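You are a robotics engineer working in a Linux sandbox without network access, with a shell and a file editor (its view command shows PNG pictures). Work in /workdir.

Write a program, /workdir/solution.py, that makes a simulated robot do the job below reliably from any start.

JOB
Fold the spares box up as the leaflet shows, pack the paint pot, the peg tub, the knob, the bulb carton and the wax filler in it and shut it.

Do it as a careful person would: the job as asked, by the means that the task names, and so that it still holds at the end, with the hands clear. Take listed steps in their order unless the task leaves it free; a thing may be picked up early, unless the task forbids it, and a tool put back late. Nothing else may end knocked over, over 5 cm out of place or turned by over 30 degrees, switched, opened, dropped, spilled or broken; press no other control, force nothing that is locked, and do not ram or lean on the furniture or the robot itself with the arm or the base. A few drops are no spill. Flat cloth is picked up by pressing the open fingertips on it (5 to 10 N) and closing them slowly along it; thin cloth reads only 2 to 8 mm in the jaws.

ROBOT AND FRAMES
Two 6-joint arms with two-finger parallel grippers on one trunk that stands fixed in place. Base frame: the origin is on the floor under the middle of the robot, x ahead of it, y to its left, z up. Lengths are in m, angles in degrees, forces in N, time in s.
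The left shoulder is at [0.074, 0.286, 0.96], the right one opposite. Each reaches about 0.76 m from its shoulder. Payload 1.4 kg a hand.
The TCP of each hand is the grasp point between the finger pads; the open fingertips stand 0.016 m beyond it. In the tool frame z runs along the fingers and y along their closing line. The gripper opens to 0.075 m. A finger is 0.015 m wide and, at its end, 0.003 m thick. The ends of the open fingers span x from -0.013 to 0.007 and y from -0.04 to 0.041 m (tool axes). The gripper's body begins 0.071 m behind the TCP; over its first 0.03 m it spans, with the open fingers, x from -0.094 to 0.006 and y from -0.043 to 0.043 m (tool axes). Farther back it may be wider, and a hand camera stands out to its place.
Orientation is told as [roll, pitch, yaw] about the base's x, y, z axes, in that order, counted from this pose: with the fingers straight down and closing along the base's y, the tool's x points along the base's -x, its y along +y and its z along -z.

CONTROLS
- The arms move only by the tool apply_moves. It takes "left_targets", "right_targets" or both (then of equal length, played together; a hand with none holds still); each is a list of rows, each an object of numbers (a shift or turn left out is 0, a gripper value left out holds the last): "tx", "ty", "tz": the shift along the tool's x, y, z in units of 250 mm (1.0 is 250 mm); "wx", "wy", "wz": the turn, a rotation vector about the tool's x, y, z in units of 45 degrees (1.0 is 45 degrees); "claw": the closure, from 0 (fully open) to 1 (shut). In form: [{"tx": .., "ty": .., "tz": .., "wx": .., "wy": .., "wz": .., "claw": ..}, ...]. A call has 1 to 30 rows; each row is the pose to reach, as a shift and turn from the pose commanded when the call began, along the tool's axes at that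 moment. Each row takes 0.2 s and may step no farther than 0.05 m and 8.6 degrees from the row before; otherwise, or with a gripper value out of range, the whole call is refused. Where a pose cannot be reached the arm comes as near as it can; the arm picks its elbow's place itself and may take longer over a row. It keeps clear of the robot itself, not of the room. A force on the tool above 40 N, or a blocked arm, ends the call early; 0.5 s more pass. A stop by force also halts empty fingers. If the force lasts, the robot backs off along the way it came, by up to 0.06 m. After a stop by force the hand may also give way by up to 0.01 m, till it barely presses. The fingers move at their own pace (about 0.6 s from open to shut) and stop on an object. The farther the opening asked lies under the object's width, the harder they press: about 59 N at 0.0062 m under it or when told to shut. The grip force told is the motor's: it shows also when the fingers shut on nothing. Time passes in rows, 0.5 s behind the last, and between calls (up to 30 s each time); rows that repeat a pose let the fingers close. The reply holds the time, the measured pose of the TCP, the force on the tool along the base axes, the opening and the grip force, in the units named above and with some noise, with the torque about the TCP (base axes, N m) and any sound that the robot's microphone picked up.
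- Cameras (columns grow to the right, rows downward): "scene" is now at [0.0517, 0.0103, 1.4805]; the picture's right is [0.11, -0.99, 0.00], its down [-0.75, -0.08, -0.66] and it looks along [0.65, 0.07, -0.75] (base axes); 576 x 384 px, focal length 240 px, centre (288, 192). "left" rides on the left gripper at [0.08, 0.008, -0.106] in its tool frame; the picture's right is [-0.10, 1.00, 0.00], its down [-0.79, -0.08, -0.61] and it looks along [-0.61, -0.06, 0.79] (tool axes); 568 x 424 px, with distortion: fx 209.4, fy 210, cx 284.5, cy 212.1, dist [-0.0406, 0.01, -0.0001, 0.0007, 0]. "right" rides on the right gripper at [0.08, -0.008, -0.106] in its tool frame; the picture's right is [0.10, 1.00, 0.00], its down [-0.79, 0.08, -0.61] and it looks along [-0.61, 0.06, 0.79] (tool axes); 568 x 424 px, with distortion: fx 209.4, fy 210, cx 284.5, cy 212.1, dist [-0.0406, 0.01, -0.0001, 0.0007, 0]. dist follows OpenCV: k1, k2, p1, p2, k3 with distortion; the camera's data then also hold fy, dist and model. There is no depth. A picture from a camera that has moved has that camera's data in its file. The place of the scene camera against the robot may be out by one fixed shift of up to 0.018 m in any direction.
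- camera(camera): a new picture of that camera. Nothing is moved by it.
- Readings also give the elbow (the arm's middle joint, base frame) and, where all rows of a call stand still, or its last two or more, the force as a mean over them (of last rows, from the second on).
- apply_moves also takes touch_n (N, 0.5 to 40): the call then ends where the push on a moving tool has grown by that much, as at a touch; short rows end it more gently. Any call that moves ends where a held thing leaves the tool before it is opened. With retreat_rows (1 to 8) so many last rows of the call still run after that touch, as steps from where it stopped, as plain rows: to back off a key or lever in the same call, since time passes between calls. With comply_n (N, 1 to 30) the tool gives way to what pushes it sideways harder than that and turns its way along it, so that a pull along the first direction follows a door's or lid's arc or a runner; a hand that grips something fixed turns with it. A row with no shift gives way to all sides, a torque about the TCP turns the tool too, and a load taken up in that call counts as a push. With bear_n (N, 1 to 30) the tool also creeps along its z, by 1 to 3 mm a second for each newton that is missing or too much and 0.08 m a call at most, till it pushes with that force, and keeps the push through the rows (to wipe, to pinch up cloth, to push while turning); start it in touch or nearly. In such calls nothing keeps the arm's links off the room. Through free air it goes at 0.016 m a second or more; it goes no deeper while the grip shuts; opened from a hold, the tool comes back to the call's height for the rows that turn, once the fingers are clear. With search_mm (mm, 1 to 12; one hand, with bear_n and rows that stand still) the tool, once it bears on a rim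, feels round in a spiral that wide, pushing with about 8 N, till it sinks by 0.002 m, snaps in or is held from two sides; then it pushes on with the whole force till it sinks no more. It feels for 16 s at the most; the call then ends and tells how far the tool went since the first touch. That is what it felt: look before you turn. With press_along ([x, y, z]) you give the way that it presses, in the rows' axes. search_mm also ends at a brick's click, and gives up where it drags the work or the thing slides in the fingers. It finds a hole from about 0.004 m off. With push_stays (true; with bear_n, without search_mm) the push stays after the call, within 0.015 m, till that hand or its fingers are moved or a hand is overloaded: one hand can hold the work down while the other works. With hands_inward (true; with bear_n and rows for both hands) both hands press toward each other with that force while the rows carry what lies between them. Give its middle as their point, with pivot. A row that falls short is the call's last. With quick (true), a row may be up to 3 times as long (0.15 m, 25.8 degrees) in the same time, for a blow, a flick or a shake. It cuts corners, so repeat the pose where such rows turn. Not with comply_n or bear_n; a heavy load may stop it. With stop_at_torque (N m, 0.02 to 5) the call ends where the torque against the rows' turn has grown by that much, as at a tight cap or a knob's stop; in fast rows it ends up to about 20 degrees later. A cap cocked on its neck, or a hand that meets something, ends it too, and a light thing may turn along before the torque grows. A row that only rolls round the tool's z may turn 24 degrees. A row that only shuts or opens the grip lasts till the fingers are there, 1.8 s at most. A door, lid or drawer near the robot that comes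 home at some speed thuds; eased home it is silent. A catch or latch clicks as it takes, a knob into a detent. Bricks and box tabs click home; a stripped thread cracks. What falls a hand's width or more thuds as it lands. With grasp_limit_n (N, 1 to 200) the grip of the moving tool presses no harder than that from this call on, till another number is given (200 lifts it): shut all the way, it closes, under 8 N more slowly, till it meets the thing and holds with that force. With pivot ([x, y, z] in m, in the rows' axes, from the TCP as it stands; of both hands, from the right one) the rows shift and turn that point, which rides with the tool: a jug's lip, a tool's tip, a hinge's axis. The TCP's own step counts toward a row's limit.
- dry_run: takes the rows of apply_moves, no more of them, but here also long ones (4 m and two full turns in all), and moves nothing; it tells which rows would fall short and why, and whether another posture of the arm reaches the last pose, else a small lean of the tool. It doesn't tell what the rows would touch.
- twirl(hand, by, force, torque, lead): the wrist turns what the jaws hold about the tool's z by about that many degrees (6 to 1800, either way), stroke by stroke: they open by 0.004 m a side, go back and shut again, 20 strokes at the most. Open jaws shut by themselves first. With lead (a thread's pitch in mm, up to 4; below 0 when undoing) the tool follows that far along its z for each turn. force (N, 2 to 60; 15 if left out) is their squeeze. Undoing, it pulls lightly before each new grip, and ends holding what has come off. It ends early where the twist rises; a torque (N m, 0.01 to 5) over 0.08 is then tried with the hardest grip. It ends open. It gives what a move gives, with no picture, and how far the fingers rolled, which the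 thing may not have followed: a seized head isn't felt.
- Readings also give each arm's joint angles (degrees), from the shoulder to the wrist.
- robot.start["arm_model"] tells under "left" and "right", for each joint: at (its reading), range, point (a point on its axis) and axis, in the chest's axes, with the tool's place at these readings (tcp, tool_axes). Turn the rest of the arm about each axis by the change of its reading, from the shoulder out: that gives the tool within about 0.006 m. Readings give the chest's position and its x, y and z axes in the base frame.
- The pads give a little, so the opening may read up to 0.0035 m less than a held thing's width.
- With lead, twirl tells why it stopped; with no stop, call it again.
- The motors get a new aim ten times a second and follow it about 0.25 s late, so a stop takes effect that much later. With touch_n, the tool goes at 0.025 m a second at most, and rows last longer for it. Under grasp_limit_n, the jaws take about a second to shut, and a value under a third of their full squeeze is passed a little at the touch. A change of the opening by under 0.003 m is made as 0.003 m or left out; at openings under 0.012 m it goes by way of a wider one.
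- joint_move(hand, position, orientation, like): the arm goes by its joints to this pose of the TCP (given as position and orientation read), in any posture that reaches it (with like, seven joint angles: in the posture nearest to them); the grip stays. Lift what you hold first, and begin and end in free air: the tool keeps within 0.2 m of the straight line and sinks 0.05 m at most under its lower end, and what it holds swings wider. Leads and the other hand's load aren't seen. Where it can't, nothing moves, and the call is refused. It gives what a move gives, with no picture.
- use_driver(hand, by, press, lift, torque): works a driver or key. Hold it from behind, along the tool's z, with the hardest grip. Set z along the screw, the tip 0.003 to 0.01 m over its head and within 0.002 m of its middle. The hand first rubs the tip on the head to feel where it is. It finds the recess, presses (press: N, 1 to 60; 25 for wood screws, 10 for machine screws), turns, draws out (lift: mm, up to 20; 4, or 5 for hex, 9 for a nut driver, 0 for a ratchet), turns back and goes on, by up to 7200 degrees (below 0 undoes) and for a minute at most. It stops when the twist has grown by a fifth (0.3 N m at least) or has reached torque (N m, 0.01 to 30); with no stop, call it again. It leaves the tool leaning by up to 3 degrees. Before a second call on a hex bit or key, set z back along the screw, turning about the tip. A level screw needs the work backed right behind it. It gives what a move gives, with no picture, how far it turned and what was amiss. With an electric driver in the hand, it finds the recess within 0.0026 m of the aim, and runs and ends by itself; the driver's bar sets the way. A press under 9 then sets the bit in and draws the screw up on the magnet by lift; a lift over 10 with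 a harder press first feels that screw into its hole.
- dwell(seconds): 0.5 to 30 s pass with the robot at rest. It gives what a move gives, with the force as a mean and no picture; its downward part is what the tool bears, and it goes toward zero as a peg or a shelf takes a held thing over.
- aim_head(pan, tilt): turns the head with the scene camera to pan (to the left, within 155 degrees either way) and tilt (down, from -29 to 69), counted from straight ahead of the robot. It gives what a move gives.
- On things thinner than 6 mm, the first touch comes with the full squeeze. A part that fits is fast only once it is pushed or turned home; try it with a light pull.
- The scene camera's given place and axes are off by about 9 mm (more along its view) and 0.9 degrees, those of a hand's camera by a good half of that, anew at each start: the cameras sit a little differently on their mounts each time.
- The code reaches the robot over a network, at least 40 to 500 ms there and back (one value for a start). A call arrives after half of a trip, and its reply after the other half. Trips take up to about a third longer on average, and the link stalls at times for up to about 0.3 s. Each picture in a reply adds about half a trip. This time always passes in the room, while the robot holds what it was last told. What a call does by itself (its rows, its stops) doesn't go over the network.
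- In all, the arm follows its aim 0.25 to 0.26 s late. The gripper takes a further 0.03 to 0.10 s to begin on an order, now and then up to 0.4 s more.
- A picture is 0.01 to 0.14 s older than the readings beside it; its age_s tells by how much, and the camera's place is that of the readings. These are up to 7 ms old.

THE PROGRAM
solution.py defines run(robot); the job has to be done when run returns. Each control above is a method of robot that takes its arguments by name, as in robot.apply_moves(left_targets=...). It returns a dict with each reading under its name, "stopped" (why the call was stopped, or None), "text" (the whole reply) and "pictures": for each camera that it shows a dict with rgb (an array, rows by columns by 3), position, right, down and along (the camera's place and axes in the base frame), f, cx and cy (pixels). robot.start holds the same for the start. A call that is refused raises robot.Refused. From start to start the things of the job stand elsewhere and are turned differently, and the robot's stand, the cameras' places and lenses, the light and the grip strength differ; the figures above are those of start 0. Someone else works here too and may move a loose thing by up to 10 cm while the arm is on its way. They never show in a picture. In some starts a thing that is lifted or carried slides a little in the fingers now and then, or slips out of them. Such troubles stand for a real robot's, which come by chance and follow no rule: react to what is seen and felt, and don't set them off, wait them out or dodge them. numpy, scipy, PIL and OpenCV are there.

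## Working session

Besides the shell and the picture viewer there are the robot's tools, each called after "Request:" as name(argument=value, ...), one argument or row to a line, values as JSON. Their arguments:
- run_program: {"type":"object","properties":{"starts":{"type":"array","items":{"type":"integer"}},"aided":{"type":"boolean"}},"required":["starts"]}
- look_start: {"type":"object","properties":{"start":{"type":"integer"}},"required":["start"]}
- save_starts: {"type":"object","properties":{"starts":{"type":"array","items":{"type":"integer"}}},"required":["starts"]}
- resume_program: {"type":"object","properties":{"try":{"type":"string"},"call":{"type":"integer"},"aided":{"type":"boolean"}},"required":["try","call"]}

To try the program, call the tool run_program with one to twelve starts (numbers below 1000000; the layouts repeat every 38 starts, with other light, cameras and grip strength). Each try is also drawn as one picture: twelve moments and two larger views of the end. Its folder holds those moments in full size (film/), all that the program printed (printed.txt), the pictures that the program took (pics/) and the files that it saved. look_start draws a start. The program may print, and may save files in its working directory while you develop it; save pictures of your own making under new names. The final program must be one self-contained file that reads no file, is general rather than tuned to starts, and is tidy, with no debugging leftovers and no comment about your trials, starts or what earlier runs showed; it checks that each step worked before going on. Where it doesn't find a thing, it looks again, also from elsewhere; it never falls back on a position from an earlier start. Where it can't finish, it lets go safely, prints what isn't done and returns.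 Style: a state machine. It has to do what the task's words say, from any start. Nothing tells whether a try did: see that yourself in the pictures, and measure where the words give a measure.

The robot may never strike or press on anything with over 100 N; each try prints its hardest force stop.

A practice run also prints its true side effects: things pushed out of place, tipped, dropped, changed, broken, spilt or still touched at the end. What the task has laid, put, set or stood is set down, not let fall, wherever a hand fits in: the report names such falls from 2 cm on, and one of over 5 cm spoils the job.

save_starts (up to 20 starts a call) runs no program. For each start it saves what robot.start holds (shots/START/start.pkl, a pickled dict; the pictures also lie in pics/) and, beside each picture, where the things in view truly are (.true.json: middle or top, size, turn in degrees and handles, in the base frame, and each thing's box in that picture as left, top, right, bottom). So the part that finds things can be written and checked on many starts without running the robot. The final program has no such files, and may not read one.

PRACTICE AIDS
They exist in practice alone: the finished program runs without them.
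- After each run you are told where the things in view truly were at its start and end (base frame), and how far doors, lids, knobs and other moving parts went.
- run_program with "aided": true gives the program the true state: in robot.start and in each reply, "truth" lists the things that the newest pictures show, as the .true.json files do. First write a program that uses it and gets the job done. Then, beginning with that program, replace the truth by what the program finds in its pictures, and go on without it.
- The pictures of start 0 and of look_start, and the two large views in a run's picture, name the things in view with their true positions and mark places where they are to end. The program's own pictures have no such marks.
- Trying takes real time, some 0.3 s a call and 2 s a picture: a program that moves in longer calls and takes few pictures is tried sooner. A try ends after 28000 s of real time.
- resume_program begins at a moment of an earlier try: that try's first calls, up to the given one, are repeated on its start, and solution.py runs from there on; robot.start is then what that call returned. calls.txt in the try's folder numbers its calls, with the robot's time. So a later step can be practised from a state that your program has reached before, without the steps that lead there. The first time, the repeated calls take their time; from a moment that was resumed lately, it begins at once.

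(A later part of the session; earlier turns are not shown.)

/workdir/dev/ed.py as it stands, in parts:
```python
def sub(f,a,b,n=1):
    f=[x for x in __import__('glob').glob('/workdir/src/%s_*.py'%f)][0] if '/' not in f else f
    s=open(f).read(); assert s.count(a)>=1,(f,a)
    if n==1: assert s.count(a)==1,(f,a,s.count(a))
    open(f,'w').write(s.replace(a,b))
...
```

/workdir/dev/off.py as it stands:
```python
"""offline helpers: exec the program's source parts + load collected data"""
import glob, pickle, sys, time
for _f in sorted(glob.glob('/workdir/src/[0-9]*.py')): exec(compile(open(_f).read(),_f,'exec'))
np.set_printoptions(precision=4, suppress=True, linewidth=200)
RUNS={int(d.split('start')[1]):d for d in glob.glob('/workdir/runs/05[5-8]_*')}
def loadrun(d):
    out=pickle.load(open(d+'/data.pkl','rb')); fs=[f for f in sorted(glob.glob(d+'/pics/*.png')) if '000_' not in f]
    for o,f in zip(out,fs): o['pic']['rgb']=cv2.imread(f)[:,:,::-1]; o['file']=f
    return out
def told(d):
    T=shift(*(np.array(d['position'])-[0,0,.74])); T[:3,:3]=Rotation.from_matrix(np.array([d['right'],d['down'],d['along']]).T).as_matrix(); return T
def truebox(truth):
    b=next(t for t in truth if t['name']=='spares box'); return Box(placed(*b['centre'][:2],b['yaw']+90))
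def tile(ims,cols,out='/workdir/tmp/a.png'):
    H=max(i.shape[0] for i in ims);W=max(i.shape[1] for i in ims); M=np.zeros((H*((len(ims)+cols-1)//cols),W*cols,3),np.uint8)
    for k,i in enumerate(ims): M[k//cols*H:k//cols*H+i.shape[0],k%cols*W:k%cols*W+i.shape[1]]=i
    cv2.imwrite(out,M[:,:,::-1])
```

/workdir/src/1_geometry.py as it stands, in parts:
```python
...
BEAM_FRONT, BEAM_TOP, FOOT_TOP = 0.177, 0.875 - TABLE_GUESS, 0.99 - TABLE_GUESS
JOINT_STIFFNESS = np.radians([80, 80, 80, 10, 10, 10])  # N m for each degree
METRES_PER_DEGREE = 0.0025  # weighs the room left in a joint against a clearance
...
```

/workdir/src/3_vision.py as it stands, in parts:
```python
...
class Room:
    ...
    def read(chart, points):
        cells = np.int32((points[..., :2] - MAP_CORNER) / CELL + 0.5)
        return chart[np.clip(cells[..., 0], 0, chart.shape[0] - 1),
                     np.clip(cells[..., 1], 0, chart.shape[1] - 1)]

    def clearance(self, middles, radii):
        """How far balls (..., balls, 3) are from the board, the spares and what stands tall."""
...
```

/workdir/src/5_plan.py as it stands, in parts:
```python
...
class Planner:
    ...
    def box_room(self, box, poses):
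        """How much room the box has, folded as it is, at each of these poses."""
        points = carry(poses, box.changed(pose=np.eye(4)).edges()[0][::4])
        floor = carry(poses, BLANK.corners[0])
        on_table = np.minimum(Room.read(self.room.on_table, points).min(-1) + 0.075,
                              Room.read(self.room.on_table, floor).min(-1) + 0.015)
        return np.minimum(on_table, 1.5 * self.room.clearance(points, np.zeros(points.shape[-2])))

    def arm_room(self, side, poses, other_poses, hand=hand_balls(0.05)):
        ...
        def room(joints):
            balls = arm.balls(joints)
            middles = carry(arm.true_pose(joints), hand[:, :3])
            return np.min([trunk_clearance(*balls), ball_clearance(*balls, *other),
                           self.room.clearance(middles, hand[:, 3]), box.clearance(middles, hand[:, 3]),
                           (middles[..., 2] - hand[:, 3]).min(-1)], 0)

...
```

```bash
cd /workdir && cat tmp/p1.py; cat dev/ed.py; (time OMP_NUM_THREADS=1 python3 tmp/p1.py 30 33 12 0 5) 2>&1 | tail -20
```

```text
exec(open('dev/off.py').read())
import traceback
rooms=pickle.load(open('tmp/rooms.pkl','rb')); errs=pickle.load(open('tmp/errs.pkl','rb'))
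AFTER={'left side':{'left side':79},'right side':{'right side':79},'front wall':{'front wall':40},'inner wall':{'front wall':90,'wall top':80,'inner wall':100,'left side':89,'right side':89,'left front ear':90,'right front ear':90},'back wall':{'back wall':42},'lid flap':{'lid flap':68},'packing':{},'lid':{},'left lid wing':{'left lid wing':87},'right lid wing':{'right lid wing':87}}
SH={'left side':'LS','right side':'RS','left front ear':'LFE','right front ear':'RFE','left back ear':'LBE','right back ear':'RBE','front wall':'FW','inner wall':'IW','back wall':'BW','lid flap':'TK','left lid wing':'LW','right lid wing':'RW','packing':'PK','shutting':'LID'}
class Rg: camera_seats=Rig(type("R",(),dict(start=pickle.load(open("shots/0/start.pkl","rb"))))).camera_seats
def setup(k):
    rig=Rg(); rig.arms={s:Arm(s) for s in (1,-1)}
    for s in (1,-1): rig.arms[s].__dict__=errs[k][s]
    room=Room.__new__(Room); room.__dict__=copy.deepcopy(rooms[k][0]); return Planner(rig,room),Box(rooms[k][1])
def why(pl,box,n,place,style):
    P=placed(*place); r=Rehearsal(box); lines=[]; mv=r.move
    def move(side,poses,*a,**k):
        n0=len(r.moments); mv(side,poses,*a,**k); f=[x for x in traceback.extract_stack() if '6_folds' in x.filename or '5b' in x.filename][-1]; lines.extend(['%s:%d'%(f.name[:8],f.lineno)]*(len(r.moments)-n0))
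    r.move=move; TASKS[n].step(r,**style); out=[(pl.box_room(box,P[None])[0],'box')]
    for (side,h,gap,o),ln in zip(r.moments,lines):
        H=(P@h)[None]; O=parked_pose(-side) if o is None else (P@o)[None]; a=pl.arms[side]; j,re=a.reach(H); b=a.balls(j); ob=pl.arms[-side].balls(pl.arms[-side].reach(O)[0]); hand=hand_balls(gap); m=carry(H,hand[:,:3])
        st=np.minimum(j-JOINT_RANGE[0],JOINT_RANGE[1]-j)[0]; t='LR'[side<0]+' '+ln+' '
        out+=[(re[0],t+('j%d'%(st.argmin()+1) if abs(st.min()*METRES_PER_DEGREE-re[0])<1e-6 else 'far')),(trunk_clearance(*b)[0]-.004,t+'trunk'),(ball_clearance(*b,*ob)[0]-.008,t+'arm'),(pl.room.clearance(carry(H,hand[:,:3]),hand[:,3])[0],t+'room'),(np.where(m[...,2]<.008,Room.read(pl.room.on_table,m),1).min(),t+'edge')]
    out.sort(); seen=[]; 
    for v,t in out:
        if v<out[0][0]+.008 and (t[0],t.split()[-1]) not in [(u[0],u.split()[-1]) for _,u in seen]: seen.append((v,t))
    return '; '.join('%s %d'%(t,round(v*1e3)) for v,t in seen[:4])
def plan(k,steps=99,verbose=False):
    pl,box=setup(k)
    if steps<0:
        box=box.changed(TRAY|{'left back ear':82,'right back ear':82},placed(*pl.choose(lambda do:0,{},box,PLACES)[1])); steps=99
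    if 1: job=Job.__new__(Job); job.planner=pl; job.do=Rg(); out='%d: '%k; job.tries=collections.Counter()
    for step in LEAFLET[:steps]:
        job.do.box=box; job.due=[n for n in step if n=='packing' or job.is_due(n)]
        while job.due:
            job.do.box=box; room,place,style,n=job.best_task(pl.best_place); ok=''
            try:
                for it in range(4):
                    if distance_between(place,place_of(box.pose))<.003: break
                    box=box.changed(pose=placed(*pl.slide_holds(box,pl.slide_path(box,place))[-1][-1]))
            except Setback as e: ok='!'+str(e)[:12]
            if verbose>1 or verbose and (room<.012 or ok): out+='\n %s %d %s %s %s %s'%(SH.get(n,n),round(room*1e3),np.int32(place*[100,100,1]),list((style or {}).values()),ok,why(pl,box,n,place,style) if style else '')
            elif room<.012 or ok: out+='%s %d%s, '%(SH.get(n,n),round(room*1e3),ok)
            r=Rehearsal(box); style and TASKS[n].step(r,**style); box=box.changed(r.box.angles if style else AFTER.get(n,{n:82}),placed(*place)); (job.due.remove(n) if n=='packing' or not style or not job.__setattr__('do',job.do) and not (setattr(job.do,'box',box) or job.is_due(n)) else 0)
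            if n=='packing': pl.room.spares={}
    return out
if __name__=='__main__':
    from multiprocessing import Pool
    ks=[int(a) for a in sys.argv[1:] if a.isdigit()] or range(38); st=[int(a[1:]) for a in sys.argv[1:] if a[0]=='s']
    with Pool(2) as p: R=p.starmap(plan,[(k,st[0] if st else 99,sum(a.count('v') for a in sys.argv[1:])) for k in ks],1)
    print('fine:',*[r[:-2] for r in R if r.endswith(': ')]); print('\n'.join(r for r in R if not r.endswith(': ')))
def sub(f,a,b,n=1):
    f=[x for x in __import__('glob').glob('/workdir/src/%s_*.py'%f)][0] if '/' not in f else f
    s=open(f).read(); assert s.count(a)>=1,(f,a)
    if n==1: assert s.count(a)==1,(f,a,s.count(a))
    open(f,'w').write(s.replace(a,b))
def between(f,a,b,new):
    f=[x for x in __import__('glob').glob('/workdir/src/%s_*.py'%f)][0] if '/' not in f else f
    s=open(f).read(); assert s.count(a)==1,(f,a,s.count(a)); i=s.index(a); j=s.index(b,i+1) if b else len(s)
    open(f,'w').write(s[:i]+new+s[j:])
fine: 12 0 5
30: RS 7, LS 6, RBE 2, RW 1, 
33: RW 1, 

real	2m37.931s
user	4m6.190s
sys	0m18.892s
```

```bash
cd /workdir && cp -r src src_089 && python3 - <<'E'
exec(open('dev/ed.py').read())
sub('5','''        return np.minimum(on_table, 1.5 * self.room.clearance(points, np.zeros(points.shape[-2])))
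''','''        beside = self.room.clearance(points, np.zeros(points.shape[-2]))
        return np.minimum(on_table, 1.5 * np.minimum(beside, points[..., 0].min(-1) - BEAM_FACE))
''')
sub('1','''JOINT_STIFFNESS =''','''BEAM_FACE = BEAM_FRONT - 0.015  # the hands are kept farther from the beam than the card need be
JOINT_STIFFNESS =''')
E
(time OMP_NUM_THREADS=1 python3 tmp/p1.py 30 33 12 19 5 26 v) 2>&1 | tail -40
```

```text
fine: 12 19 5 26
30: 
 RS 7 [37 20 20] [38, -0.04, 15, 0.035]  box 7; R fold_sid:196 room 8; R twist_up:167 far 10; R twist_up:167 trunk 11
 LS 6 [40 18 38] [8, 0, 40, 0]  R start_si:150 far 6; L pin:91 trunk 8; R take:68 room 8; L unpin:97 room 10
 RBE 2 [35 22  4] [20, 20]  L let_go:78 room 2; L let_go:78 trunk 2; R fold_ear:227 far 3; box 4
 RW 1 [30 18 14] [38, 0, ('side', -10)]  R fold_lid:318 room 1; L fold_lid:314 trunk 1; R twist_up:167 far 5; box 7
33: 
 RW 1 [32 16 16] [38, 0, ('front', 0)]  R fold_lid:318 room 1; L fold_lid:314 trunk 3; R twist_up:167 far 6

real	2m54.191s
user	4m51.464s
sys	0m21.398s
```

```bash
cd /workdir && cat dev/lg; dev/lg 089_start41 | cut -c1-260 | head -90
```

```text
#!/bin/bash
for d in runs/$1*; do echo "--- $d"; sed -n "${2:-1},${3:-\$}p" $d/log.txt; done
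--- runs/089_start41
== survey #0 t=0
gauge (0.009 0.012 0.6)
== calibrate #4 t=8
 inspect #48 (0.404 0.231 11.1) err -1 -1 -0.1   
  choose 1 room 26 (0.438 0.203 24) 20 0 40 -0.045
 inspect #85 (0.434 0.208 19.5) err -1 -1 0.0   
== left side #85 t=165 (0.433 0.207 19.6) 20 0 40 -0.045
Setback: the right hand has slipped off the card.
== recover #98 t=196
 inspect #110 (0.434 0.206 19.3) err -2 -1 -0.0  LS=10(-7) 
== left side #110 t=225 (0.432 0.205 19.3) 30 0 40 -0.045
 look #114 (0.434 0.206 19.3) err 3 -2 -0.0  LS=10(-7) 
Setback: the right hand has slipped off the card.
== recover #123 t=257
 inspect #135 (0.434 0.205 19.1) err -2 -1 0.0   
== left side #135 t=285 (0.433 0.204 19.1) 20 0.04 40 -0.045
 look #139 (0.434 0.205 19.2) err 3 -2 -0.3   
 look #161 (0.435 0.204 18.8) err 4 0 -0.2   
 inspect #181 (0.444 0.210 19.1) err -2 -1 0.2  LS=80 
== right side #181 t=395 (0.442 0.209 19.3) 20 0 30 0
 inspect #206 (0.444 0.212 20.3) err -1 -0 -0.1  BW=4 
  choose -1 room 23 (0.401 0.223 40) 30 -0.04 15 0
 inspect #222 (0.404 0.217 39.0) err -2 -0 0.0   
== right side #222 t=490 (0.402 0.217 39.0) 38 -0.04 15 0
 inspect #250 (0.406 0.219 39.5) err -3 1 -0.1  RS=80 RBE=-2 
  choose 1 front room 28 (0.438 0.184 24) 0 20
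 inspect #266 (0.438 0.188 24.7) err -2 -0 -0.1   
== left front ear #266 t=583 (0.436 0.188 24.6) 0 20
 look #274 (0.438 0.187 24.7) err -2 -6 -0.1   
 inspect #293 (0.436 0.188 25.1) err -2 1 0.0  LFE=81 LS=76 
== left back ear #293 t=646 (0.434 0.189 25.1) -10 20
 inspect #320 (0.436 0.191 24.9) err -3 0 -0.1  LBE=82 
  choose -1 front room 28 (0.419 0.184 16) 0 20
 inspect #336 (0.419 0.184 16.1) err -3 1 0.1   
== right front ear #336 t=742 (0.417 0.185 16.2) 0 20
 inspect #363 (0.419 0.182 16.2) err -4 -0 -0.3  RFE=81 
  choose -1 back room 28 (0.382 0.223 -8) 10 20
 inspect #379 (0.386 0.223 -7.4) err -2 0 0.1   
== right back ear #379 t=834 (0.384 0.223 -7.3) 10 20
 inspect #406 (0.386 0.220 -7.3) err -1 -0 0.1  RBE=82 
  choose room 28 (0.438 0.165 16) 1 0.09 -15
 inspect #422 (0.437 0.169 15.8) err -3 -1 -0.0   
== front wall #422 t=927 (0.434 0.168 15.8) 1 0.09 -15
 look #425 (0.437 0.169 15.8) err 1 -4 0.1   
 inspect #440 (0.432 0.166 13.4) err -2 0 -0.0  FW=41 
== inner wall #440 t=972 (0.430 0.166 13.4) 1 10 15
  #460 apply_moves  left hand out of reach, approached as far as the arm can: row 3 (row 3: the arm would meet the other arm; short by 0.003 m and 0.0 degrees)
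  #461 apply_moves  left hand out of reach, approached as far as the arm can: row 1 (row 1: the arm would meet the other arm; short by 0.007 m and 1.0 degrees)
  #462 apply_moves  left hand out of reach, approached as far as the arm can: row 1 (row 1: the arm would meet the other arm; short by 0.008 m and 1.0 degrees)
  #463 apply_moves  left hand out of reach, approached as far as the arm can: row 1 (row 1: the arm would meet the other arm; short by 0.007 m and 1.0 degrees)
  #464 apply_moves  left hand out of reach, approached as far as the arm can: row 1 (row 1: the arm would meet the other arm; short by 0.007 m and 1.0 degrees)
  #465 apply_moves  left hand out of reach, approached as far as the arm can: row 1 (row 1: the arm would meet the other arm; short by 0.007 m and 0.0 degrees)
  #466 apply_moves  left hand out of reach, approached as far as the arm can: row 1 (row 1: the arm would meet the other arm; short by 0.008 m and 0.0 degrees)
  #467 apply_moves  left hand out of reach, approached as far as the arm can: row 1 (row 1: the arm would meet the other arm; short by 0.007 m and 0.0 degrees)
  #468 apply_moves  left hand out of reach, approached as far as the arm can: row 1 (row 1: the arm would meet the other arm; short by 0.008 m and 0.0 degrees)
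  #469 apply_moves  left hand out of reach, approached as far as the arm can: row 1 (row 1: the arm would meet the other arm; short by 0.007 m and 0.0 degrees)
  #470 apply_moves  left hand out of reach, approached as far as the arm can: row 1 (row 1: the arm would meet the other arm; short by 0.008 m and 0.0 degrees)
  #471 apply_moves  left hand out of reach, approached as far as the arm can: row 1 (row 1: the arm would meet the other arm; short by 0.008 m and 0.0 degrees)
  #472 apply_moves  left hand out of reach, approached as far as the arm can: row 1 (row 1: the arm would meet the other arm; short by 0.007 m and 0.0 degrees)
  #473 apply_moves  left hand out of reach, approached as far as the arm can: row 1 (row 1: the arm would meet the other arm; short by 0.007 m and 0.0 degrees)
  #474 apply_moves  left hand out of reach, approached as far as the arm can: row 1 (row 1: the arm would meet the other arm; short by 0.008 m and 0.0 degrees)
Setback: the jaws read 0 mm where they should hold the card.
== recover #483 t=1034
 inspect #495 (0.563 0.167 6.1) err 2 3 -0.0  FW=52(+27) WT=14(+62) IW=1(+89) RFE=81(-7) RS=78 
  choose room 28 (0.419 0.146 8) -1 10 0
 look #498 (0.563 0.167 6.2) err 1 -2 -0.2  FW=52(+27) WT=14(+63) IW=1(+89) 
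 inspect #511 (0.432 0.144 8.6) err -2 2 -0.3  LS=74 FW=51(-24) WT=14(+30) IW=1(+8) 
  choose room 28 (0.438 0.127 24) -1 10 0
 look #514 (0.432 0.144 8.6) err -1 -2 -0.2  FW=51(-24) WT=14(+30) IW=1(+8) 
 inspect #527 (0.441 0.130 24.1) err -1 1 -0.1  WT=14(+9) IW=1(-6) 
== inner wall #527 t=1138 (0.440 0.131 23.9) -1 10 0
 look #530 (0.441 0.130 24.1) err 2 -3 0.3  WT=14(+6) IW=1(-7) 
  #564 apply_moves stopped in row 2 (right hand): the held thing left the tool; the commanded pose is now the measured one 
  #565 apply_moves stopped in row 4 (right hand): the held thing left the tool; the commanded pose is now the measured one 
  #566 apply_moves stopped in row 3 (right hand): the held thing left the tool; the commanded pose is now the measured one 
  #567 apply_moves stopped in row 3 (right hand): the held thing left the tool; the commanded pose is now the measured one 
  #568 apply_moves stopped in row 3 (right hand): the held thing left the tool; the commanded pose is now the measured one 
  #569 apply_moves stopped in row 3 (right hand): the held thing left the tool; the commanded pose is now the measured one 
  #570 apply_moves stopped in row 3 (right hand): the held thing left the tool; the commanded pose is now the measured one 
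  #571 apply_moves stopped in row 3 (right hand): the held thing left the tool; the commanded pose is now the measured one 
  #578 apply_moves stopped in row 2 (right hand): the held thing left the tool; the commanded pose is now the measured one 
Setback: a move was stopped: stopped in row 2 (right hand): the held thing left the tool; the commanded pose is now the measured one.
== recover #578 t=1206
 inspect #589 (0.439 0.114 23.6) err -2 3 -0.0  LFE=81(-12) LS=80 WT=57(+10) IW=48(-11) RFE=81(-22) RS=80(-3) 
== right front ear #589 t=1230 (0.437 0.117 23.6) 10 20
 look #592 (0.439 0.114 23.7) err 2 -1 0.4  LFE=81(-11) WT=57(+9) IW=48(-11) RFE=81(-22) 
 look #597 (0.440 0.113 23.6) err -4 2 0.3  LFE=81(-11) WT=57(+9) IW=48(-11) RFE=81(-24) 
Setback: the jaws read 13 mm where they should hold the card.
== recover #600 t=1254
```

```bash
cd /workdir && dev/lg 089_start41 | cut -c1-200 | sed -n '90,170p' | grep -v "^  #"; for d in runs/089_*; do echo $d $(grep -h "== inner wall" $d/log.txt | sed 's/== inner wall//; s/t=[0-9]*//' | tr '\n' ';'); done
```

```text
== recover #600 t=1254
 inspect #615 (0.434 0.118 32.8) err -2 0 0.2  WT=8(+31) IW=29(-28) RFE=72(-4) RS=64 
== inner wall #615 t=1286 (0.433 0.118 33.0) -1 10 -15
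 look #618 (0.434 0.118 32.8) err 2 -3 0.5  WT=8(+28) IW=29(-28) 
Setback: the jaws read 0 mm where they should hold the card.
== recover #643 t=1332
 inspect #654 (0.434 0.113 32.9) err -3 -0 0.2  FW=41 WT=15(+36) IW=36(-36) RFE=78 
== inner wall #654 t=1356 (0.431 0.113 33.2) -1 10 15
 look #657 (0.434 0.113 32.9) err -2 -2 0.4  LBE=81(-5) WT=15(+36) IW=36(-36) 
Setback: a move was stopped: out of reach.
== recover #684 t=1400
 inspect #697 (0.444 0.122 35.6) err -4 2 0.1  FW=45(-4) WT=20(+42) IW=40(-42) RFE=81 RS=68(-4) 
== inner wall #697 t=1429 (0.440 0.123 35.7) -1 10 0
 look #700 (0.444 0.122 35.6) err 0 -3 0.6  WT=20(+42) IW=40(-42) 
Setback: the tabs did not click home.
== recover #773 t=1546
 inspect #785 (0.435 0.104 37.6) err -4 4 -0.0  LFE=81(+21) FW=52(-5) WT=25(+54) IW=71(-50) 
== inner wall #785 t=1571 (0.431 0.107 37.6) -1 10 -15
 look #788 (0.435 0.104 37.6) err -2 -4 0.7  LFE=81(+18) FW=52(-10) WT=25(+52) IW=71(-43) 
Setback: the jaws read 0 mm where they should hold the card.
== recover #817 t=1621
 inspect #828 (0.428 0.094 37.2) err -3 1 0.2  LFE=91 LS=68 FW=32 WT=56 IW=114(-12) RFE=91(-3) 
== inner wall #828 t=1645 (0.425 0.095 37.4) -1 0 0
 look #831 (0.428 0.094 37.2) err 1 -4 0.6  IW=114(-7) LW=4(+7) 
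Setback: the jaws read 0 mm where they should hold the card.
== give_up #859 t=1695
Not done: inner wall, lid flap, left lid wing, right lid wing, back wall, packing, shutting
END #863 t=1705 cpu=139
runs/089_start40 #341 (0.435 0.090 -0.3) -1 10 0;
runs/089_start41 #440 (0.430 0.166 13.4) 1 10 15; #527 (0.440 0.131 23.9) -1 10 0; #615 (0.433 0.118 33.0) -1 10 -15; #654 (0.431 0.113 33.2) -1 10 15; #697 (0.440 0.123 35.7) -1 10 0; #785 (0.431 0.107 37.6) -1 10 -15; #828 (0.425 0.095 37.4) -1 0 0;
runs/089_start43 #362 (0.415 0.150 31.3) -1 10 0; #457 (0.422 0.160 41.6) -1 10 -15;
runs/089_start45 #328 (0.437 -0.047 7.9) 1 10 0; #376 (0.505 -0.026 -32.4) 1 0 -15;
runs/089_start50 #591 (0.384 0.149 39.9) -1 10 0;
runs/089_start53 #378 (0.415 0.067 -0.3) -1 10 0;
runs/089_start61 #759 (0.454 0.012 -1.0) -1 10 0;
runs/089_start62 #335 (0.415 0.113 -0.3) -1 10 0;
runs/089_start64 #404 (0.425 0.127 24.8) -1 10 0;
runs/089_start68
runs/089_start71
runs/089_start74 #476 (0.425 0.113 39.9) -1 10 0;
```

```bash
cd /workdir && cat src/4_rig.py | sed -n '60,231p'
```

```text
        """Where the hand has been told to be; it lies beyond whatever the hand presses on."""
        arm = self.arms[side]
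        return arm.true_pose(arm.solve(self.commanded[side])[0])

    def gap(self, side):
        return self.reading[f'{self.arms[side].name}_finger_gap']

    def grip_force(self, side):
        return self.reading[f'{self.arms[side].name}_grip_force']

    def upward_force(self, side):
        return self.reading[f'{self.arms[side].name}_contact_force'][2]

    def resync(self, side, share=1.0):
        """Take the measured pose for the commanded one, where that is no longer known."""
        self.commanded[side] = between(self.commanded[side], self.read_pose(side), share)

    def rows(self, side, poses, gap):
        origin, rows = inv(self.commanded[side] @ inv(TIP_FROM_TCP)), []
        for pose in poses:
            change = vector_from(origin @ pose @ inv(TIP_FROM_TCP)) / np.repeat([0.25, np.pi / 4], 3)
            rows.append(dict(zip(('tx', 'ty', 'tz', 'wx', 'wy', 'wz'), change.tolist())))
            if gap is not None:
                rows[-1]['claw'] = float(np.clip(1 - gap / FULL_GAP, 0, 1))
        return rows

    def send(self, paths, gap=None, **options):
        """Play poses, given as readings, by one hand or both. Returns why they were stopped."""
        for first in range(0, max(map(len, paths.values())), 30):
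            parts = {side: poses[first:first + 30] for side, poses in paths.items()}
            targets = {f'{SIDE_NAME[side]}_targets': self.rows(side, poses, gap)
                       for side, poses in parts.items()}
            try:
                self.note(self.robot.apply_moves(**targets, **options))
            except self.robot.Refused as refusal:
                raise Setback(f'a move was refused: {refusal}') from None
            stopped = self.reading['stopped']
            self.commanded |= {side: poses[-1] for side, poses in parts.items()}
            for side, name in SIDE_NAME.items():
                if (f'{name} hand out of reach' in self.reading['text']
                        or stopped and (side in parts or f'{name} hand' in stopped)):
                    self.resync(side)
            shortfalls = re.findall(r'short by ([\d.]+) m', self.reading['text'])
            if stopped or any(float(shortfall) > 0.012 for shortfall in shortfalls):
                return stopped or 'out of reach'
        return None

    def move(self, side, poses, gap=None, step=0.02):
        """Move the fingertips through these poses along straight lines."""
        self.move_together({side: poses}, gap, step)

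    def move_together(self, paths, gap=None, step=0.02):
        dense = {side: [self.aim(side)] for side in paths}
        for poses in zip(*paths.values()):
            legs = [(rows, rows[-1], pose) for rows, pose in zip(dense.values(), poses)]
            count = max(rows_needed(start, end, step) for _, start, end in legs)
            for rows, start, end in legs:
                rows += [between(start, end, (k + 1) / count) for k in range(count)]
        for side, rows in dense.items():
            arm = self.arms[side]
            dense[side] = arm.links(np.array([arm.nearest_joints(row) for row in rows[1:]]))[-1]
        stopped = self.send(dense, gap)
        if stopped and not ('held thing' in stopped and gap is not None):
            raise Setback(f'a move was stopped: {stopped}')
        if stopped:  # the robot takes card that yields between moving jaws for a lost load
            self.move_together({side: poses[-1:] for side, poses in paths.items()}, gap, step)

    def swing(self, side, route, gap=None):
        """Move through a list of joint angles, evenly in the joints."""
        arm, dense = self.arms[side], []
        for start, end in zip([arm.solve(self.commanded[side])[0]] + route[:-1], route):
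            fine = arm.links(np.linspace(start, end, 11))[-1]
            changes = np.array([vector_from(change) for change in inv(fine[:-1]) @ fine[1:]])
            count = 10 * max(norm(changes[:, :3], axis=1).max() / 0.04,
                             np.degrees(norm(changes[:, 3:], axis=1).max()) / ROW_TURN)
            dense += list(np.linspace(start, end, int(count) + 2)[1:])
        stopped = self.send({side: arm.links(np.array(dense + dense[-1:]))[-1]}, gap)
        if stopped:
            raise Setback(f'the {arm.name} arm was stopped: {stopped}')
        self.resync(side, 0.3)

    def jaws(self, side, gap, force=200):
        self.send({side: [self.commanded[side]]}, gap, grasp_limit_n=force)
        return self.gap(side)

    def wait(self, seconds):
        self.note(self.robot.dwell(seconds=seconds))

    def aim_head(self, pan):
        self.note(self.robot.aim_head(pan=pan, tilt=HEAD_TILT))

    def camera_pose(self, side, joints):
        arm = self.arms[side]
        return arm.true_pose(joints) @ self.camera_seats[side] @ arm.mount

    def picture(self, side=None):
        """A picture from a hand's camera, or from the scene camera."""
        name = self.arms[side].name if side else 'scene'
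        data = self.robot.camera(camera=name)['pictures'][name]
        if side:
            joints = self.arms[side].solve(told_pose(data) @ inv(self.camera_seats[side]))[0]
            picture = Picture(data, self.camera_pose(side, joints), joints)
            for way in (1, -1):
                finger = (FINGER_HULL + Y * self.gap(side) / 2) * [1, way, 1]
                picture.fingers |= picture.silhouette(carry(self.arms[side].true_pose(joints), finger))
        else:
            picture = Picture(data, told_pose(data) @ self.scene_error)
        return picture.set_colours(self.colours[side]) if side in self.colours else picture


# ---------------------------------------------------------------------------------------------
# Calibration: the flat blank serves as the target
# ---------------------------------------------------------------------------------------------

FIXED_CREASES = [1e-3] * (len(BLANK.names) - 1)


def sight_blank(picture, blank):
    """The camera's pose as the flat blank shows it, and a weight matrix for it; or None."""
    told = picture.pose
    for x, y in itertools.product((0, 0.035, -0.035), repeat=2):
        picture.pose = shift(x, y) @ told
        picture.set_colours(picture.card_colours(blank))
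        _, poses, information = fit_box(blank, [picture], np.r_[1e-6, 1e-6, 1e-4, FIXED_CREASES],
                                        [(0.03, 0.08)], (0.04, 0.04, 0.03, 0.02, 0.01, 0.005, 0.003, 0.003))
        found, expected = agreement(blank, [picture], poses).sum(1)
        if found > max(70, 0.8 * expected):
            spread = inv(information[-6:, -6:]) + np.diag(np.repeat([0.0006, 0.002], 3) ** 2)
            return poses[0], np.linalg.cholesky(inv(spread)).T
    picture.pose = told
    return None


def fingertip_pixels(pictures):
    """Where a hand's open fingertips show: they alone stay dark in all of its pictures."""
    brightness = np.percentile([picture.rgb.mean(2) for picture in pictures], 80, axis=0)
    column, row = np.int32(pictures[0].centre) - [0, 62]
    tips = []
    for left in (column - 95, column):
        patch = cv2.resize(brightness[row:row + 100, left:left + 95].astype(np.float32), None,
                           fx=4, fy=4, interpolation=cv2.INTER_CUBIC)
        dark = patch < (np.percentile(patch[-120:], 10) + np.median(patch[:200])) / 2
        rows, columns = np.nonzero(largest_part(dark))
        end = rows < rows.min() + 10
        tips.append([left + (columns[end].mean() + 0.5) / 4 - 0.5, row + rows.min() / 4 - 0.5])
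    return np.array(tips)


def calibrate(rig, sightings, fingertips):
    """Set the arms' errors from sightings (side, picture, pose, weights) and fingertip pixels."""
    def misfit(x):
        stand = pose_from(np.r_[x[:3] * 0.02, 0, 0, x[3] * 0.02])
        misfits = [x]
        for (side, arm), errors in zip(rig.arms.items(), x[4:].reshape(2, -1)):
            arm.set_errors(ERROR_MEAN + ERROR_SPREAD * errors, stand)
            own = [sighting[1:] for sighting in sightings if sighting[0] == side]
            if not own:
                continue
            pictures, seen, weights = zip(*own)
            seen, told = np.array(seen), rig.camera_pose(side, np.array([p.joints for p in pictures]))
            turns = Rotation.from_matrix(seen[:, :3, :3] @ inv(told[:, :3, :3])).as_rotvec()
            misfits.append(np.einsum('nij,nj->ni', weights, np.c_[(seen - told)[:, :3, 3], turns]).ravel())
            if side in fingertips:
                pixels = pictures[0].project(OPEN_TIPS, rig.camera_seats[side] @ arm.mount)
                misfits.append((pixels - fingertips[side]).ravel() / 0.7)
        return np.concatenate(misfits)

    best = least_squares(misfit, np.zeros(4 + 2 * len(ERROR_MEAN)), loss='soft_l1', f_scale=3,
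                         ftol=1e-4).x
    return misfit(best)[len(best):]
```

```bash
cd /workdir && dev/lg 089_start43 | cut -c1-220 | sed -n '/== inner wall #362/,/== inner wall #457/p' | head -40; dev/lg 089_start45 | cut -c1-220 | sed -n '/== inner wall #328/,/== inner wall #376/p' | head -30; cat tmp/a2.py; cat dev/pic | head -30
```

```text
== inner wall #362 t=865 (0.415 0.150 31.3) -1 10 0
Setback: the jaws read 0 mm where they should hold the card.
== recover #404 t=929
 inspect #415 (0.451 0.173 33.4) err -1 1 -0.7  LS=80 LFE=82(-12) FW=52 WT=55(+13) IW=8(-8) 
  choose room 28 (0.419 0.146 32) -1 10 -15
 look #418 (0.451 0.173 33.4) err 0 -0 -1.0  LFE=82(-12) WT=55(+10) IW=8(-9) RFE=82(-17) 
 inspect #431 (0.421 0.150 32.7) err 0 3 -0.4  LFE=82(-17) WT=55(+16) IW=8(-9) RFE=82(-23) RS=80 
== right front ear #431 t=992 (0.422 0.152 32.3) 0 20
 look #434 (0.421 0.150 32.7) err 1 -0 -0.7  LFE=82(-17) WT=55(+10) IW=8(-10) RFE=82(-23) 
 look #439 (0.421 0.150 32.3) err -2 2 -0.0  LFE=82(-17) WT=55(+10) IW=8(-10) RFE=82(-24) 
Setback: the jaws read 16 mm where they should hold the card.
== recover #442 t=1015
 inspect #457 (0.422 0.159 41.9) err -0 1 -0.2  FW=51(-7) WT=14(+15) IW=1(-5) BW=0 
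== inner wall #457 t=1046 (0.422 0.160 41.6) -1 10 -15
== inner wall #328 t=733 (0.437 -0.047 7.9) 1 10 0
  #342 apply_moves  left hand out of reach, approached as far as the arm can: row 1 (row 1: the arm would meet the other arm; short by 0.006 m and 1.0 degrees)
  #343 apply_moves  left hand out of reach, approached as far as the arm can: row 1 (row 1: the arm would meet the other arm; short by 0.011 m and 2.0 degrees)
  #344 apply_moves  left hand out of reach, approached as far as the arm can: row 1 (row 1: the arm would meet the other arm; short by 0.012 m and 2.0 degrees)
  #345 apply_moves  left hand out of reach, approached as far as the arm can: row 1 (row 1: the arm would meet the other arm; short by 0.013 m and 3.0 degrees)
Setback: a move was stopped: out of reach.
== recover #345 t=757
 inspect #360 (0.525 -0.046 -2.2) err -2 0 -0.4  RFE=78 LS=72 LFE=73 FW=51(-32) WT=1(+54) RS=78 
  choose room 28 (0.494 -0.026 -32) 1 0 -15
 look #363 (0.525 -0.046 -2.0) err -2 1 -0.3  FW=51(-28) WT=1(+49) 
 inspect #376 (0.506 -0.025 -32.1) err -1 -1 -0.3  WT=1(+10) RS=75 
== inner wall #376 t=828 (0.505 -0.026 -32.4) 1 0 -15
import sys,pickle,glob
exec(open('dev/off.py').read())
for run,lo,hi in [(a.split(':')[0],*map(int,a.split(':')[1].split('-'))) for a in sys.argv[1:]]:
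    d=glob.glob('runs/'+run)[0]; M=pickle.load(open(d+'/moves.pkl','rb')); L=pickle.load(open(d+'/looks.pkl','rb'))
    f=max(f for f in glob.glob(d+'/state_*.pkl') if int(f[-7:-4] if f[-8]=='_' else f[-8:-4])<=lo); import zlib
    S=pickle.loads(zlib.decompress(open(f,'rb').read())); arms={s:Arm(s) for s in (1,-1)}
    for s in arms: arms[s].__dict__.update(S['arms'][s])
    print(run)
    for n,side,cmd,rd,F,T in M:
        if lo<=n<=hi:
            l=[l for l in L if l['pics'][0]['call']<=n][-1]; B=inv(l['after'][0]); a=arms[side]; P=B@a.true_pose(a.solve(rd)[0]); C=B@a.true_pose(a.solve(cmd)[0])
            print(' ',n,'LR'[side<0],'at',np.int32(np.round(P[:3,3]*1e3)),'aim',np.int32(np.round((C-P)[:3,3]*1e3)),'slope %.0f pitch %.0f'%(np.degrees(np.arcsin(P[2,1])),np.degrees(np.arcsin(P[0,2]))),'F',np.int32(B[:3,:3]@F))
#!/usr/bin/env python3
"""dev/pic RUN calls(a-b,c) [cam] [mont args] -> montage of the pictures of those calls"""
import sys,glob,os,subprocess,shutil
d=sorted(glob.glob('/workdir/runs/'+sys.argv[1]+'*'))[0]; L=[l.split() for l in open(d+'/piclist.txt')]; F=[f for f in sorted(glob.glob(d+'/pics/*.png'),key=lambda f:int(os.path.basename(f).split('_')[0])) if '/000_' not in f][-len(L):]
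R=[(int(p.split('-')[0]),int(p.split('-')[-1])) for p in sys.argv[2].split(',')]; a=sys.argv[3:]; cam=a.pop(0) if a and not a[0].startswith('-') else ''
out=[]; os.makedirs('/tmp/pp',exist_ok=True)
for (n,c),f in zip(L,F):
    if any(x<=int(n)<=y for x,y in R) and cam in c: out.append('/tmp/pp/c%s_%s.png'%(n,c)); shutil.copy(f,out[-1])
subprocess.run(['python3','/workdir/dev/mont.py']+out+a)
```

```bash
cd /workdir && python3 tmp/a2.py 089_start43:366-404 089_start41:531-578 2>&1 | cut -c1-110; echo; python3 tmp/a2.py 089_start62:339-385 | cut -c1-110
```

```text
089_start43
  366 L at [  0 111  22] aim [ 0  1 -2] slope -15 pitch 0 F [-1  2  0]
  367 L at [  0 111  22] aim [ 0  1 -2] slope -15 pitch -0 F [0 0 1]
  368 L at [  0 106  22] aim [ 0  1 -2] slope -1 pitch -0 F [0 0 0]
  369 R at [-173  -41   98] aim [-2  1  3] slope -0 pitch 0 F [1 1 0]
  370 R at [-83 -42  90] aim [ 9  2 -4] slope 2 pitch -2 F [-6 -2  1]
  371 R at [-79 -42  90] aim [ 9  2 -4] slope 2 pitch -2 F [-3  0  2]
  372 R at [-69 -42  91] aim [ 9  3 -4] slope 1 pitch -0 F [2 0 1]
  373 R at [-67 -42  85] aim [15  3 -1] slope 2 pitch -2 F [-8 -1 -1]
  374 R at [-65 -42  85] aim [22  3 -1] slope 2 pitch -2 F [-6 -1  1]
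  375 R at [-60 -43  84] aim [25  4 -1] slope 1 pitch -1 F [-8 -1  2]
  376 R at [-56 -42  82] aim [26  3 -4] slope 1 pitch -1 F [1 1 4]
  377 R at [-54 -43  81] aim [29  3 -8] slope 1 pitch -1 F [-2  1  4]
  378 R at [-50 -43  79] aim [31  4 -6] slope 1 pitch -0 F [-5  0  3]
  379 R at [-46 -43  76] aim [26  3 -6] slope -0 pitch 0 F [-9  0  3]
  380 R at [-61 -41  73] aim [-4  2 -8] slope -1 pitch 1 F [-6 -1  3]
  381 R at [-59 -41  71] aim [ -6   1 -13] slope -1 pitch 1 F [1 0 4]
  382 R at [-59 -40  69] aim [ -9   0 -15] slope -2 pitch 2 F [0 0 6]
  383 R at [-58 -40  68] aim [-13   0 -17] slope -3 pitch 3 F [4 1 5]
  384 R at [-55 -39  58] aim [-20  -1 -19] slope -4 pitch 4 F [1 0 4]
  385 R at [-55 -39  56] aim [-25  -3 -20] slope -5 pitch 5 F [2 0 5]
  386 R at [-57 -39  56] aim [-29  -4 -21] slope -6 pitch 6 F [3 0 4]
  387 R at [-60 -40  56] aim [-31  -4 -21] slope -7 pitch 7 F [2 0 4]
  388 R at [-59 -39  46] aim [-34  -5 -25] slope -7 pitch 7 F [0 0 5]
  389 R at [-59 -40  44] aim [-34  -6 -26] slope -7 pitch 7 F [0 0 5]
  390 R at [-59 -40  42] aim [-34  -6 -26] slope -7 pitch 7 F [0 0 5]
  391 R at [-59 -40  42] aim [-34  -6 -26] slope -7 pitch 7 F [1 0 5]
  392 R at [-59 -40  39] aim [-36  -7 -35] slope -8 pitch 8 F [0 0 9]
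  393 R at [-58 -40  39] aim [-36  -7 -37] slope -8 pitch 8 F [ 1  0 10]
  394 R at [-58 -40  39] aim [-36  -8 -37] slope -8 pitch 8 F [ 0  0 10]
  395 R at [-58 -40  39] aim [-36  -8 -37] slope -8 pitch 7 F [0 0 9]
  396 L at [  3 105  22] aim [-3  2 -2] slope -1 pitch 0 F [0 0 0]
  397 L at [  0 107  73] aim [ 2 -1  2] slope -0 pitch -0 F [0 0 0]
  398 L at [ 38 335 315] aim [0 1 0] slope 0 pitch 34 F [1 0 1]
  399 R at [-56 -38  41] aim [-11   7 -16] slope -2 pitch 3 F [-4 -4  5]
  400 R at [-56 -38  41] aim [-12   7 -31] slope -3 pitch 3 F [-2 -3 11]
  401 R at [-54 -36  41] aim [-14   5 -44] slope -4 pitch 4 F [ 0 -1 16]
  402 R at [-53 -34  41] aim [-15   4 -49] slope -4 pitch 4 F [ 0  0 15]
  403 R at [-54 -35  42] aim [-15   4 -25] slope -4 pitch 4 F [-5 -2  7]
  404 R at [-56 -32  50] aim [-14   2 -33] slope -3 pitch 3 F [ 0 -1  9]
089_start41
  531 L at [  1 112  23] aim [-1 -1 -3] slope -15 pitch 0 F [0 0 0]
  532 L at [  1 112  22] aim [-1 -1 -2] slope -16 pitch 0 F [-1  0  0]
  533 L at [  1 107  22] aim [-1 -1 -2] slope -1 pitch 0 F [-1  2  1]
  534 R at [-168  -44  110] aim [2 4 0] slope 0 pitch 0 F [0 0 0]
  535 R at [-80 -41  87] aim [ 6  1 -1] slope 1 pitch -1 F [-3  0  0]
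  536 R at [-76 -41  87] aim [ 8  1 -1] slope 1 pitch -1 F [-4 -1  0]
  537 R at [-69 -41  86] aim [11  1  0] slope 1 pitch -1 F [-3  0 -1]
  538 R at [-63 -41  84] aim [13  2  0] slope 1 pitch -0 F [-4  0  0]
  539 R at [-58 -41  83] aim [15  1 -4] slope 1 pitch -1 F [0 1 2]
  540 R at [-55 -41  80] aim [18  2 -5] slope 1 pitch -1 F [-7 -1  1]
  541 R at [-52 -41  79] aim [21  2 -6] slope 1 pitch -1 F [-10  -2   2]
  542 R at [-49 -41  78] aim [20  1 -5] slope -0 pitch 0 F [0 1 3]
  543 R at [-62 -38  74] aim [-3 -2 -9] slope -1 pitch 1 F [4 0 4]
  544 R at [-60 -40  70] aim [ -6  -2 -12] slope -2 pitch 2 F [3 0 4]
  545 R at [-59 -38  67] aim [-10  -4 -13] slope -3 pitch 3 F [4 0 4]
  546 R at [-60 -38  67] aim [-14  -5 -14] slope -3 pitch 3 F [1 0 4]
  547 R at [-57 -39  58] aim [-20  -7 -17] slope -4 pitch 4 F [1 0 4]
  548 R at [-57 -38  56] aim [-25  -8 -18] slope -6 pitch 5 F [3 0 4]
  549 R at [-58 -39  56] aim [-29  -9 -18] slope -6 pitch 6 F [3 0 4]
  550 R at [-62 -40  56] aim [-29  -9 -18] slope -6 pitch 6 F [2 0 4]
  551 R at [-63 -40  46] aim [-31 -10 -22] slope -7 pitch 7 F [4 1 5]
  552 R at [-63 -40  44] aim [-31 -10 -23] slope -7 pitch 7 F [1 0 4]
  553 R at [-64 -42  43] aim [-31  -8 -24] slope -7 pitch 6 F [-1  0  4]
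  554 R at [-65 -40  42] aim [-29  -9 -23] slope -7 pitch 6 F [0 0 4]
  555 R at [-63 -39  39] aim [-32 -10 -32] slope -7 pitch 7 F [ 0 -1  8]
  556 R at [-63 -40  37] aim [-32 -11 -35] slope -7 pitch 7 F [0 0 8]
  557 R at [-63 -41  36] aim [-33 -10 -34] slope -7 pitch 7 F [0 0 9]
  558 R at [-63 -40  36] aim [-32 -11 -34] slope -7 pitch 7 F [0 0 7]
  559 L at [  2 107  21] aim [-2 -1 -1] slope -0 pitch 0 F [-1  0  0]
  560 L at [  1 108  71] aim [ 0 -2  5] slope 0 pitch -0 F [ 0  0 -1]
  561 L at [-16 367 315] aim [-2  1  0] slope -0 pitch 34 F [0 0 0]
  562 R at [-60 -36  36] aim [ -8   5 -11] slope -2 pitch 2 F [-1 -2  2]
  563 R at [-58 -34  33] aim [-10   4 -23] slope -2 pitch 2 F [ 0 -1  5]
  564 R at [-59 -35  33] aim [0 0 0] slope -2 pitch 2 F [1 0 1]
  565 R at [-58 -35  28] aim [0 0 0] slope -3 pitch 3 F [1 0 1]
  566 R at [-57 -36  26] aim [0 0 0] slope -3 pitch 3 F [1 1 0]
  567 R at [-56 -36  26] aim [0 0 0] slope -3 pitch 4 F [1 1 0]
  568 R at [-55 -36  23] aim [0 0 0] slope -3 pitch 3 F [1 0 0]
  569 R at [-54 -37  21] aim [0 0 0] slope -4 pitch 4 F [1 0 0]
  570 R at [-52 -37  21] aim [0 0 0] slope -4 pitch 4 F [0 0 0]
  571 R at [-51 -38  19] aim [0 0 0] slope -4 pitch 4 F [0 0 0]
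  572 R at [-54 -35  16] aim [-15   4 -19] slope -3 pitch 4 F [ 0 -1  3]
  573 R at [-55 -34  14] aim [-14   3 -23] slope -3 pitch 3 F [-2 -3  8]
  574 R at [-59 -34  16] aim [-11   4   1] slope -3 pitch 3 F [0 0 1]
  575 R at [-58 -32  25] aim [-13   2  -8] slope -3 pitch 3 F [2 0 2]
  576 R at [-64 -31  20] aim [-6  1 -3] slope -1 pitch 1 F [0 0 0]
  577 R at [-68 -30  17] aim [-4  0 -2] slope -1 pitch 1 F [1 0 2]
  578 R at [-68 -30  15] aim [0 0 0] slope -1 pitch 1 F [0 0 0]

089_start62
  339 L at [  1 115  22] aim [-1 -3 -3] slope -16 pitch 0 F [-1  0  1]
  340 L at [  1 113  22] aim [-1 -1 -3] slope -16 pitch 0 F [0 0 1]
  341 L at [  0 107  23] aim [ 0  0 -3] slope -1 pitch 0 F [-3  1  1]
  342 R at [-175  -43  101] aim [-1  3 -1] slope -0 pitch 0 F [-2 -1  0]
  343 R at [-81 -41  90] aim [ 8  1 -4] slope 1 pitch -1 F [-3 -1  0]
  344 R at [-77 -41  90] aim [ 7  1 -4] slope 1 pitch -1 F [-3 -3  0]
  345 R at [-69 -41  90] aim [ 8  1 -4] slope 1 pitch -1 F [-3 -3  0]
  346 R at [-66 -40  87] aim [14  0 -4] slope 1 pitch -1 F [-3 -3  1]
  347 R at [-63 -40  84] aim [18  1 -3] slope 1 pitch -1 F [-5  0  2]
  348 R at [-59 -40  84] aim [22  1 -6] slope 1 pitch -1 F [-4 -2  2]
  349 R at [-56 -40  83] aim [25  0 -8] slope 1 pitch -1 F [0 3 4]
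  350 R at [-53 -40  81] aim [ 27   0 -10] slope 1 pitch -1 F [-5 -1  4]
  351 R at [-49 -40  80] aim [ 27   0 -10] slope 0 pitch -0 F [-5 -1  5]
  352 R at [-44 -40  77] aim [24 -1 -9] slope -0 pitch 0 F [-1  1  5]
  353 R at [-64 -39  74] aim [-1  0 -9] slope -0 pitch 0 F [-5 -4  2]
  354 R at [-63 -39  72] aim [ -1   0 -14] slope -0 pitch 0 F [-3 -3  4]
  355 R at [-62 -38  71] aim [ -2  -1 -18] slope -1 pitch 1 F [2 2 6]
  356 R at [-60 -38  66] aim [ -6  -2 -17] slope -1 pitch 1 F [0 0 7]
  357 R at [-57 -38  58] aim [-10  -3 -20] slope -2 pitch 2 F [1 1 6]
  358 R at [-56 -37  53] aim [-15  -4 -17] slope -3 pitch 3 F [3 2 3]
  359 R at [-58 -37  52] aim [-19  -5 -15] slope -3 pitch 3 F [2 1 3]
  360 R at [-62 -37  54] aim [-19  -7 -14] slope -3 pitch 3 F [2 1 3]
  361 R at [-62 -37  46] aim [-22  -8 -18] slope -4 pitch 4 F [2 0 5]
  362 R at [-63 -37  42] aim [-24 -10 -18] slope -4 pitch 4 F [3 0 5]
  363 R at [-63 -37  42] aim [-26 -12 -18] slope -5 pitch 5 F [2 0 4]
  364 R at [-66 -37  42] aim [-25 -13 -18] slope -5 pitch 5 F [3 0 4]
  365 R at [-66 -37  37] aim [-26 -15 -25] slope -5 pitch 5 F [1 1 6]
  366 R at [-68 -37  31] aim [-26 -16 -25] slope -5 pitch 5 F [0 0 7]
  367 R at [-68 -37  30] aim [-25 -18 -25] slope -5 pitch 5 F [1 1 5]
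  368 L at [  3 107  23] aim [-3  0 -3] slope -0 pitch 1 F [0 0 0]
  369 L at [  0 107  72] aim [2 0 3] slope -0 pitch -0 F [-1  0  0]
  370 L at [-141  344  316] aim [-3 -2 -1] slope -0 pitch 28 F [0 0 0]
  371 R at [-61 -32  33] aim [-8  4 -8] slope -2 pitch 2 F [-2 -4  2]
  372 R at [-60 -30  30] aim [ -8   1 -20] slope -2 pitch 2 F [ 0 -1  7]
  373 R at [-60 -30  30] aim [0 0 0] slope -2 pitch 2 F [1 0 0]
  374 R at [-62 -26  21] aim [ -7  -3 -24] slope -2 pitch 2 F [0 0 6]
  375 R at [-64 -25  17] aim [ -6  -4 -25] slope -1 pitch 2 F [0 0 7]
  376 R at [-64 -25  18] aim [-7 -4 -1] slope -1 pitch 1 F [1 2 0]
  377 R at [-63 -25  22] aim [-7 -4 -5] slope -2 pitch 2 F [-3 -1  3]
  378 R at [-63 -25  22] aim [-7 -4 -5] slope -2 pitch 2 F [1 0 2]
  379 R at [-63 -25  21] aim [-8 -4 -6] slope -2 pitch 2 F [1 0 2]
  380 R at [-64 -25  19] aim [-11  -7 -11] slope -2 pitch 2 F [0 1 3]
  381 R at [-66 -25  11] aim [-10 -10 -10] slope -1 pitch 1 F [3 4 2]
  382 R at [-67 -26  11] aim [-5 -3  4] slope -1 pitch 1 F [-2 -3  0]
  383 R at [-72 -25  12] aim [ 0 -4  3] slope -0 pitch 0 F [2 3 5]
  384 R at [-72 -26  12] aim [ 0 -3  3] slope -0 pitch 0 F [0 1 0]
  385 R at [-73 -27  10] aim [-19 -25 -45] slope 0 pitch -0 F [-1 -3 13]
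```

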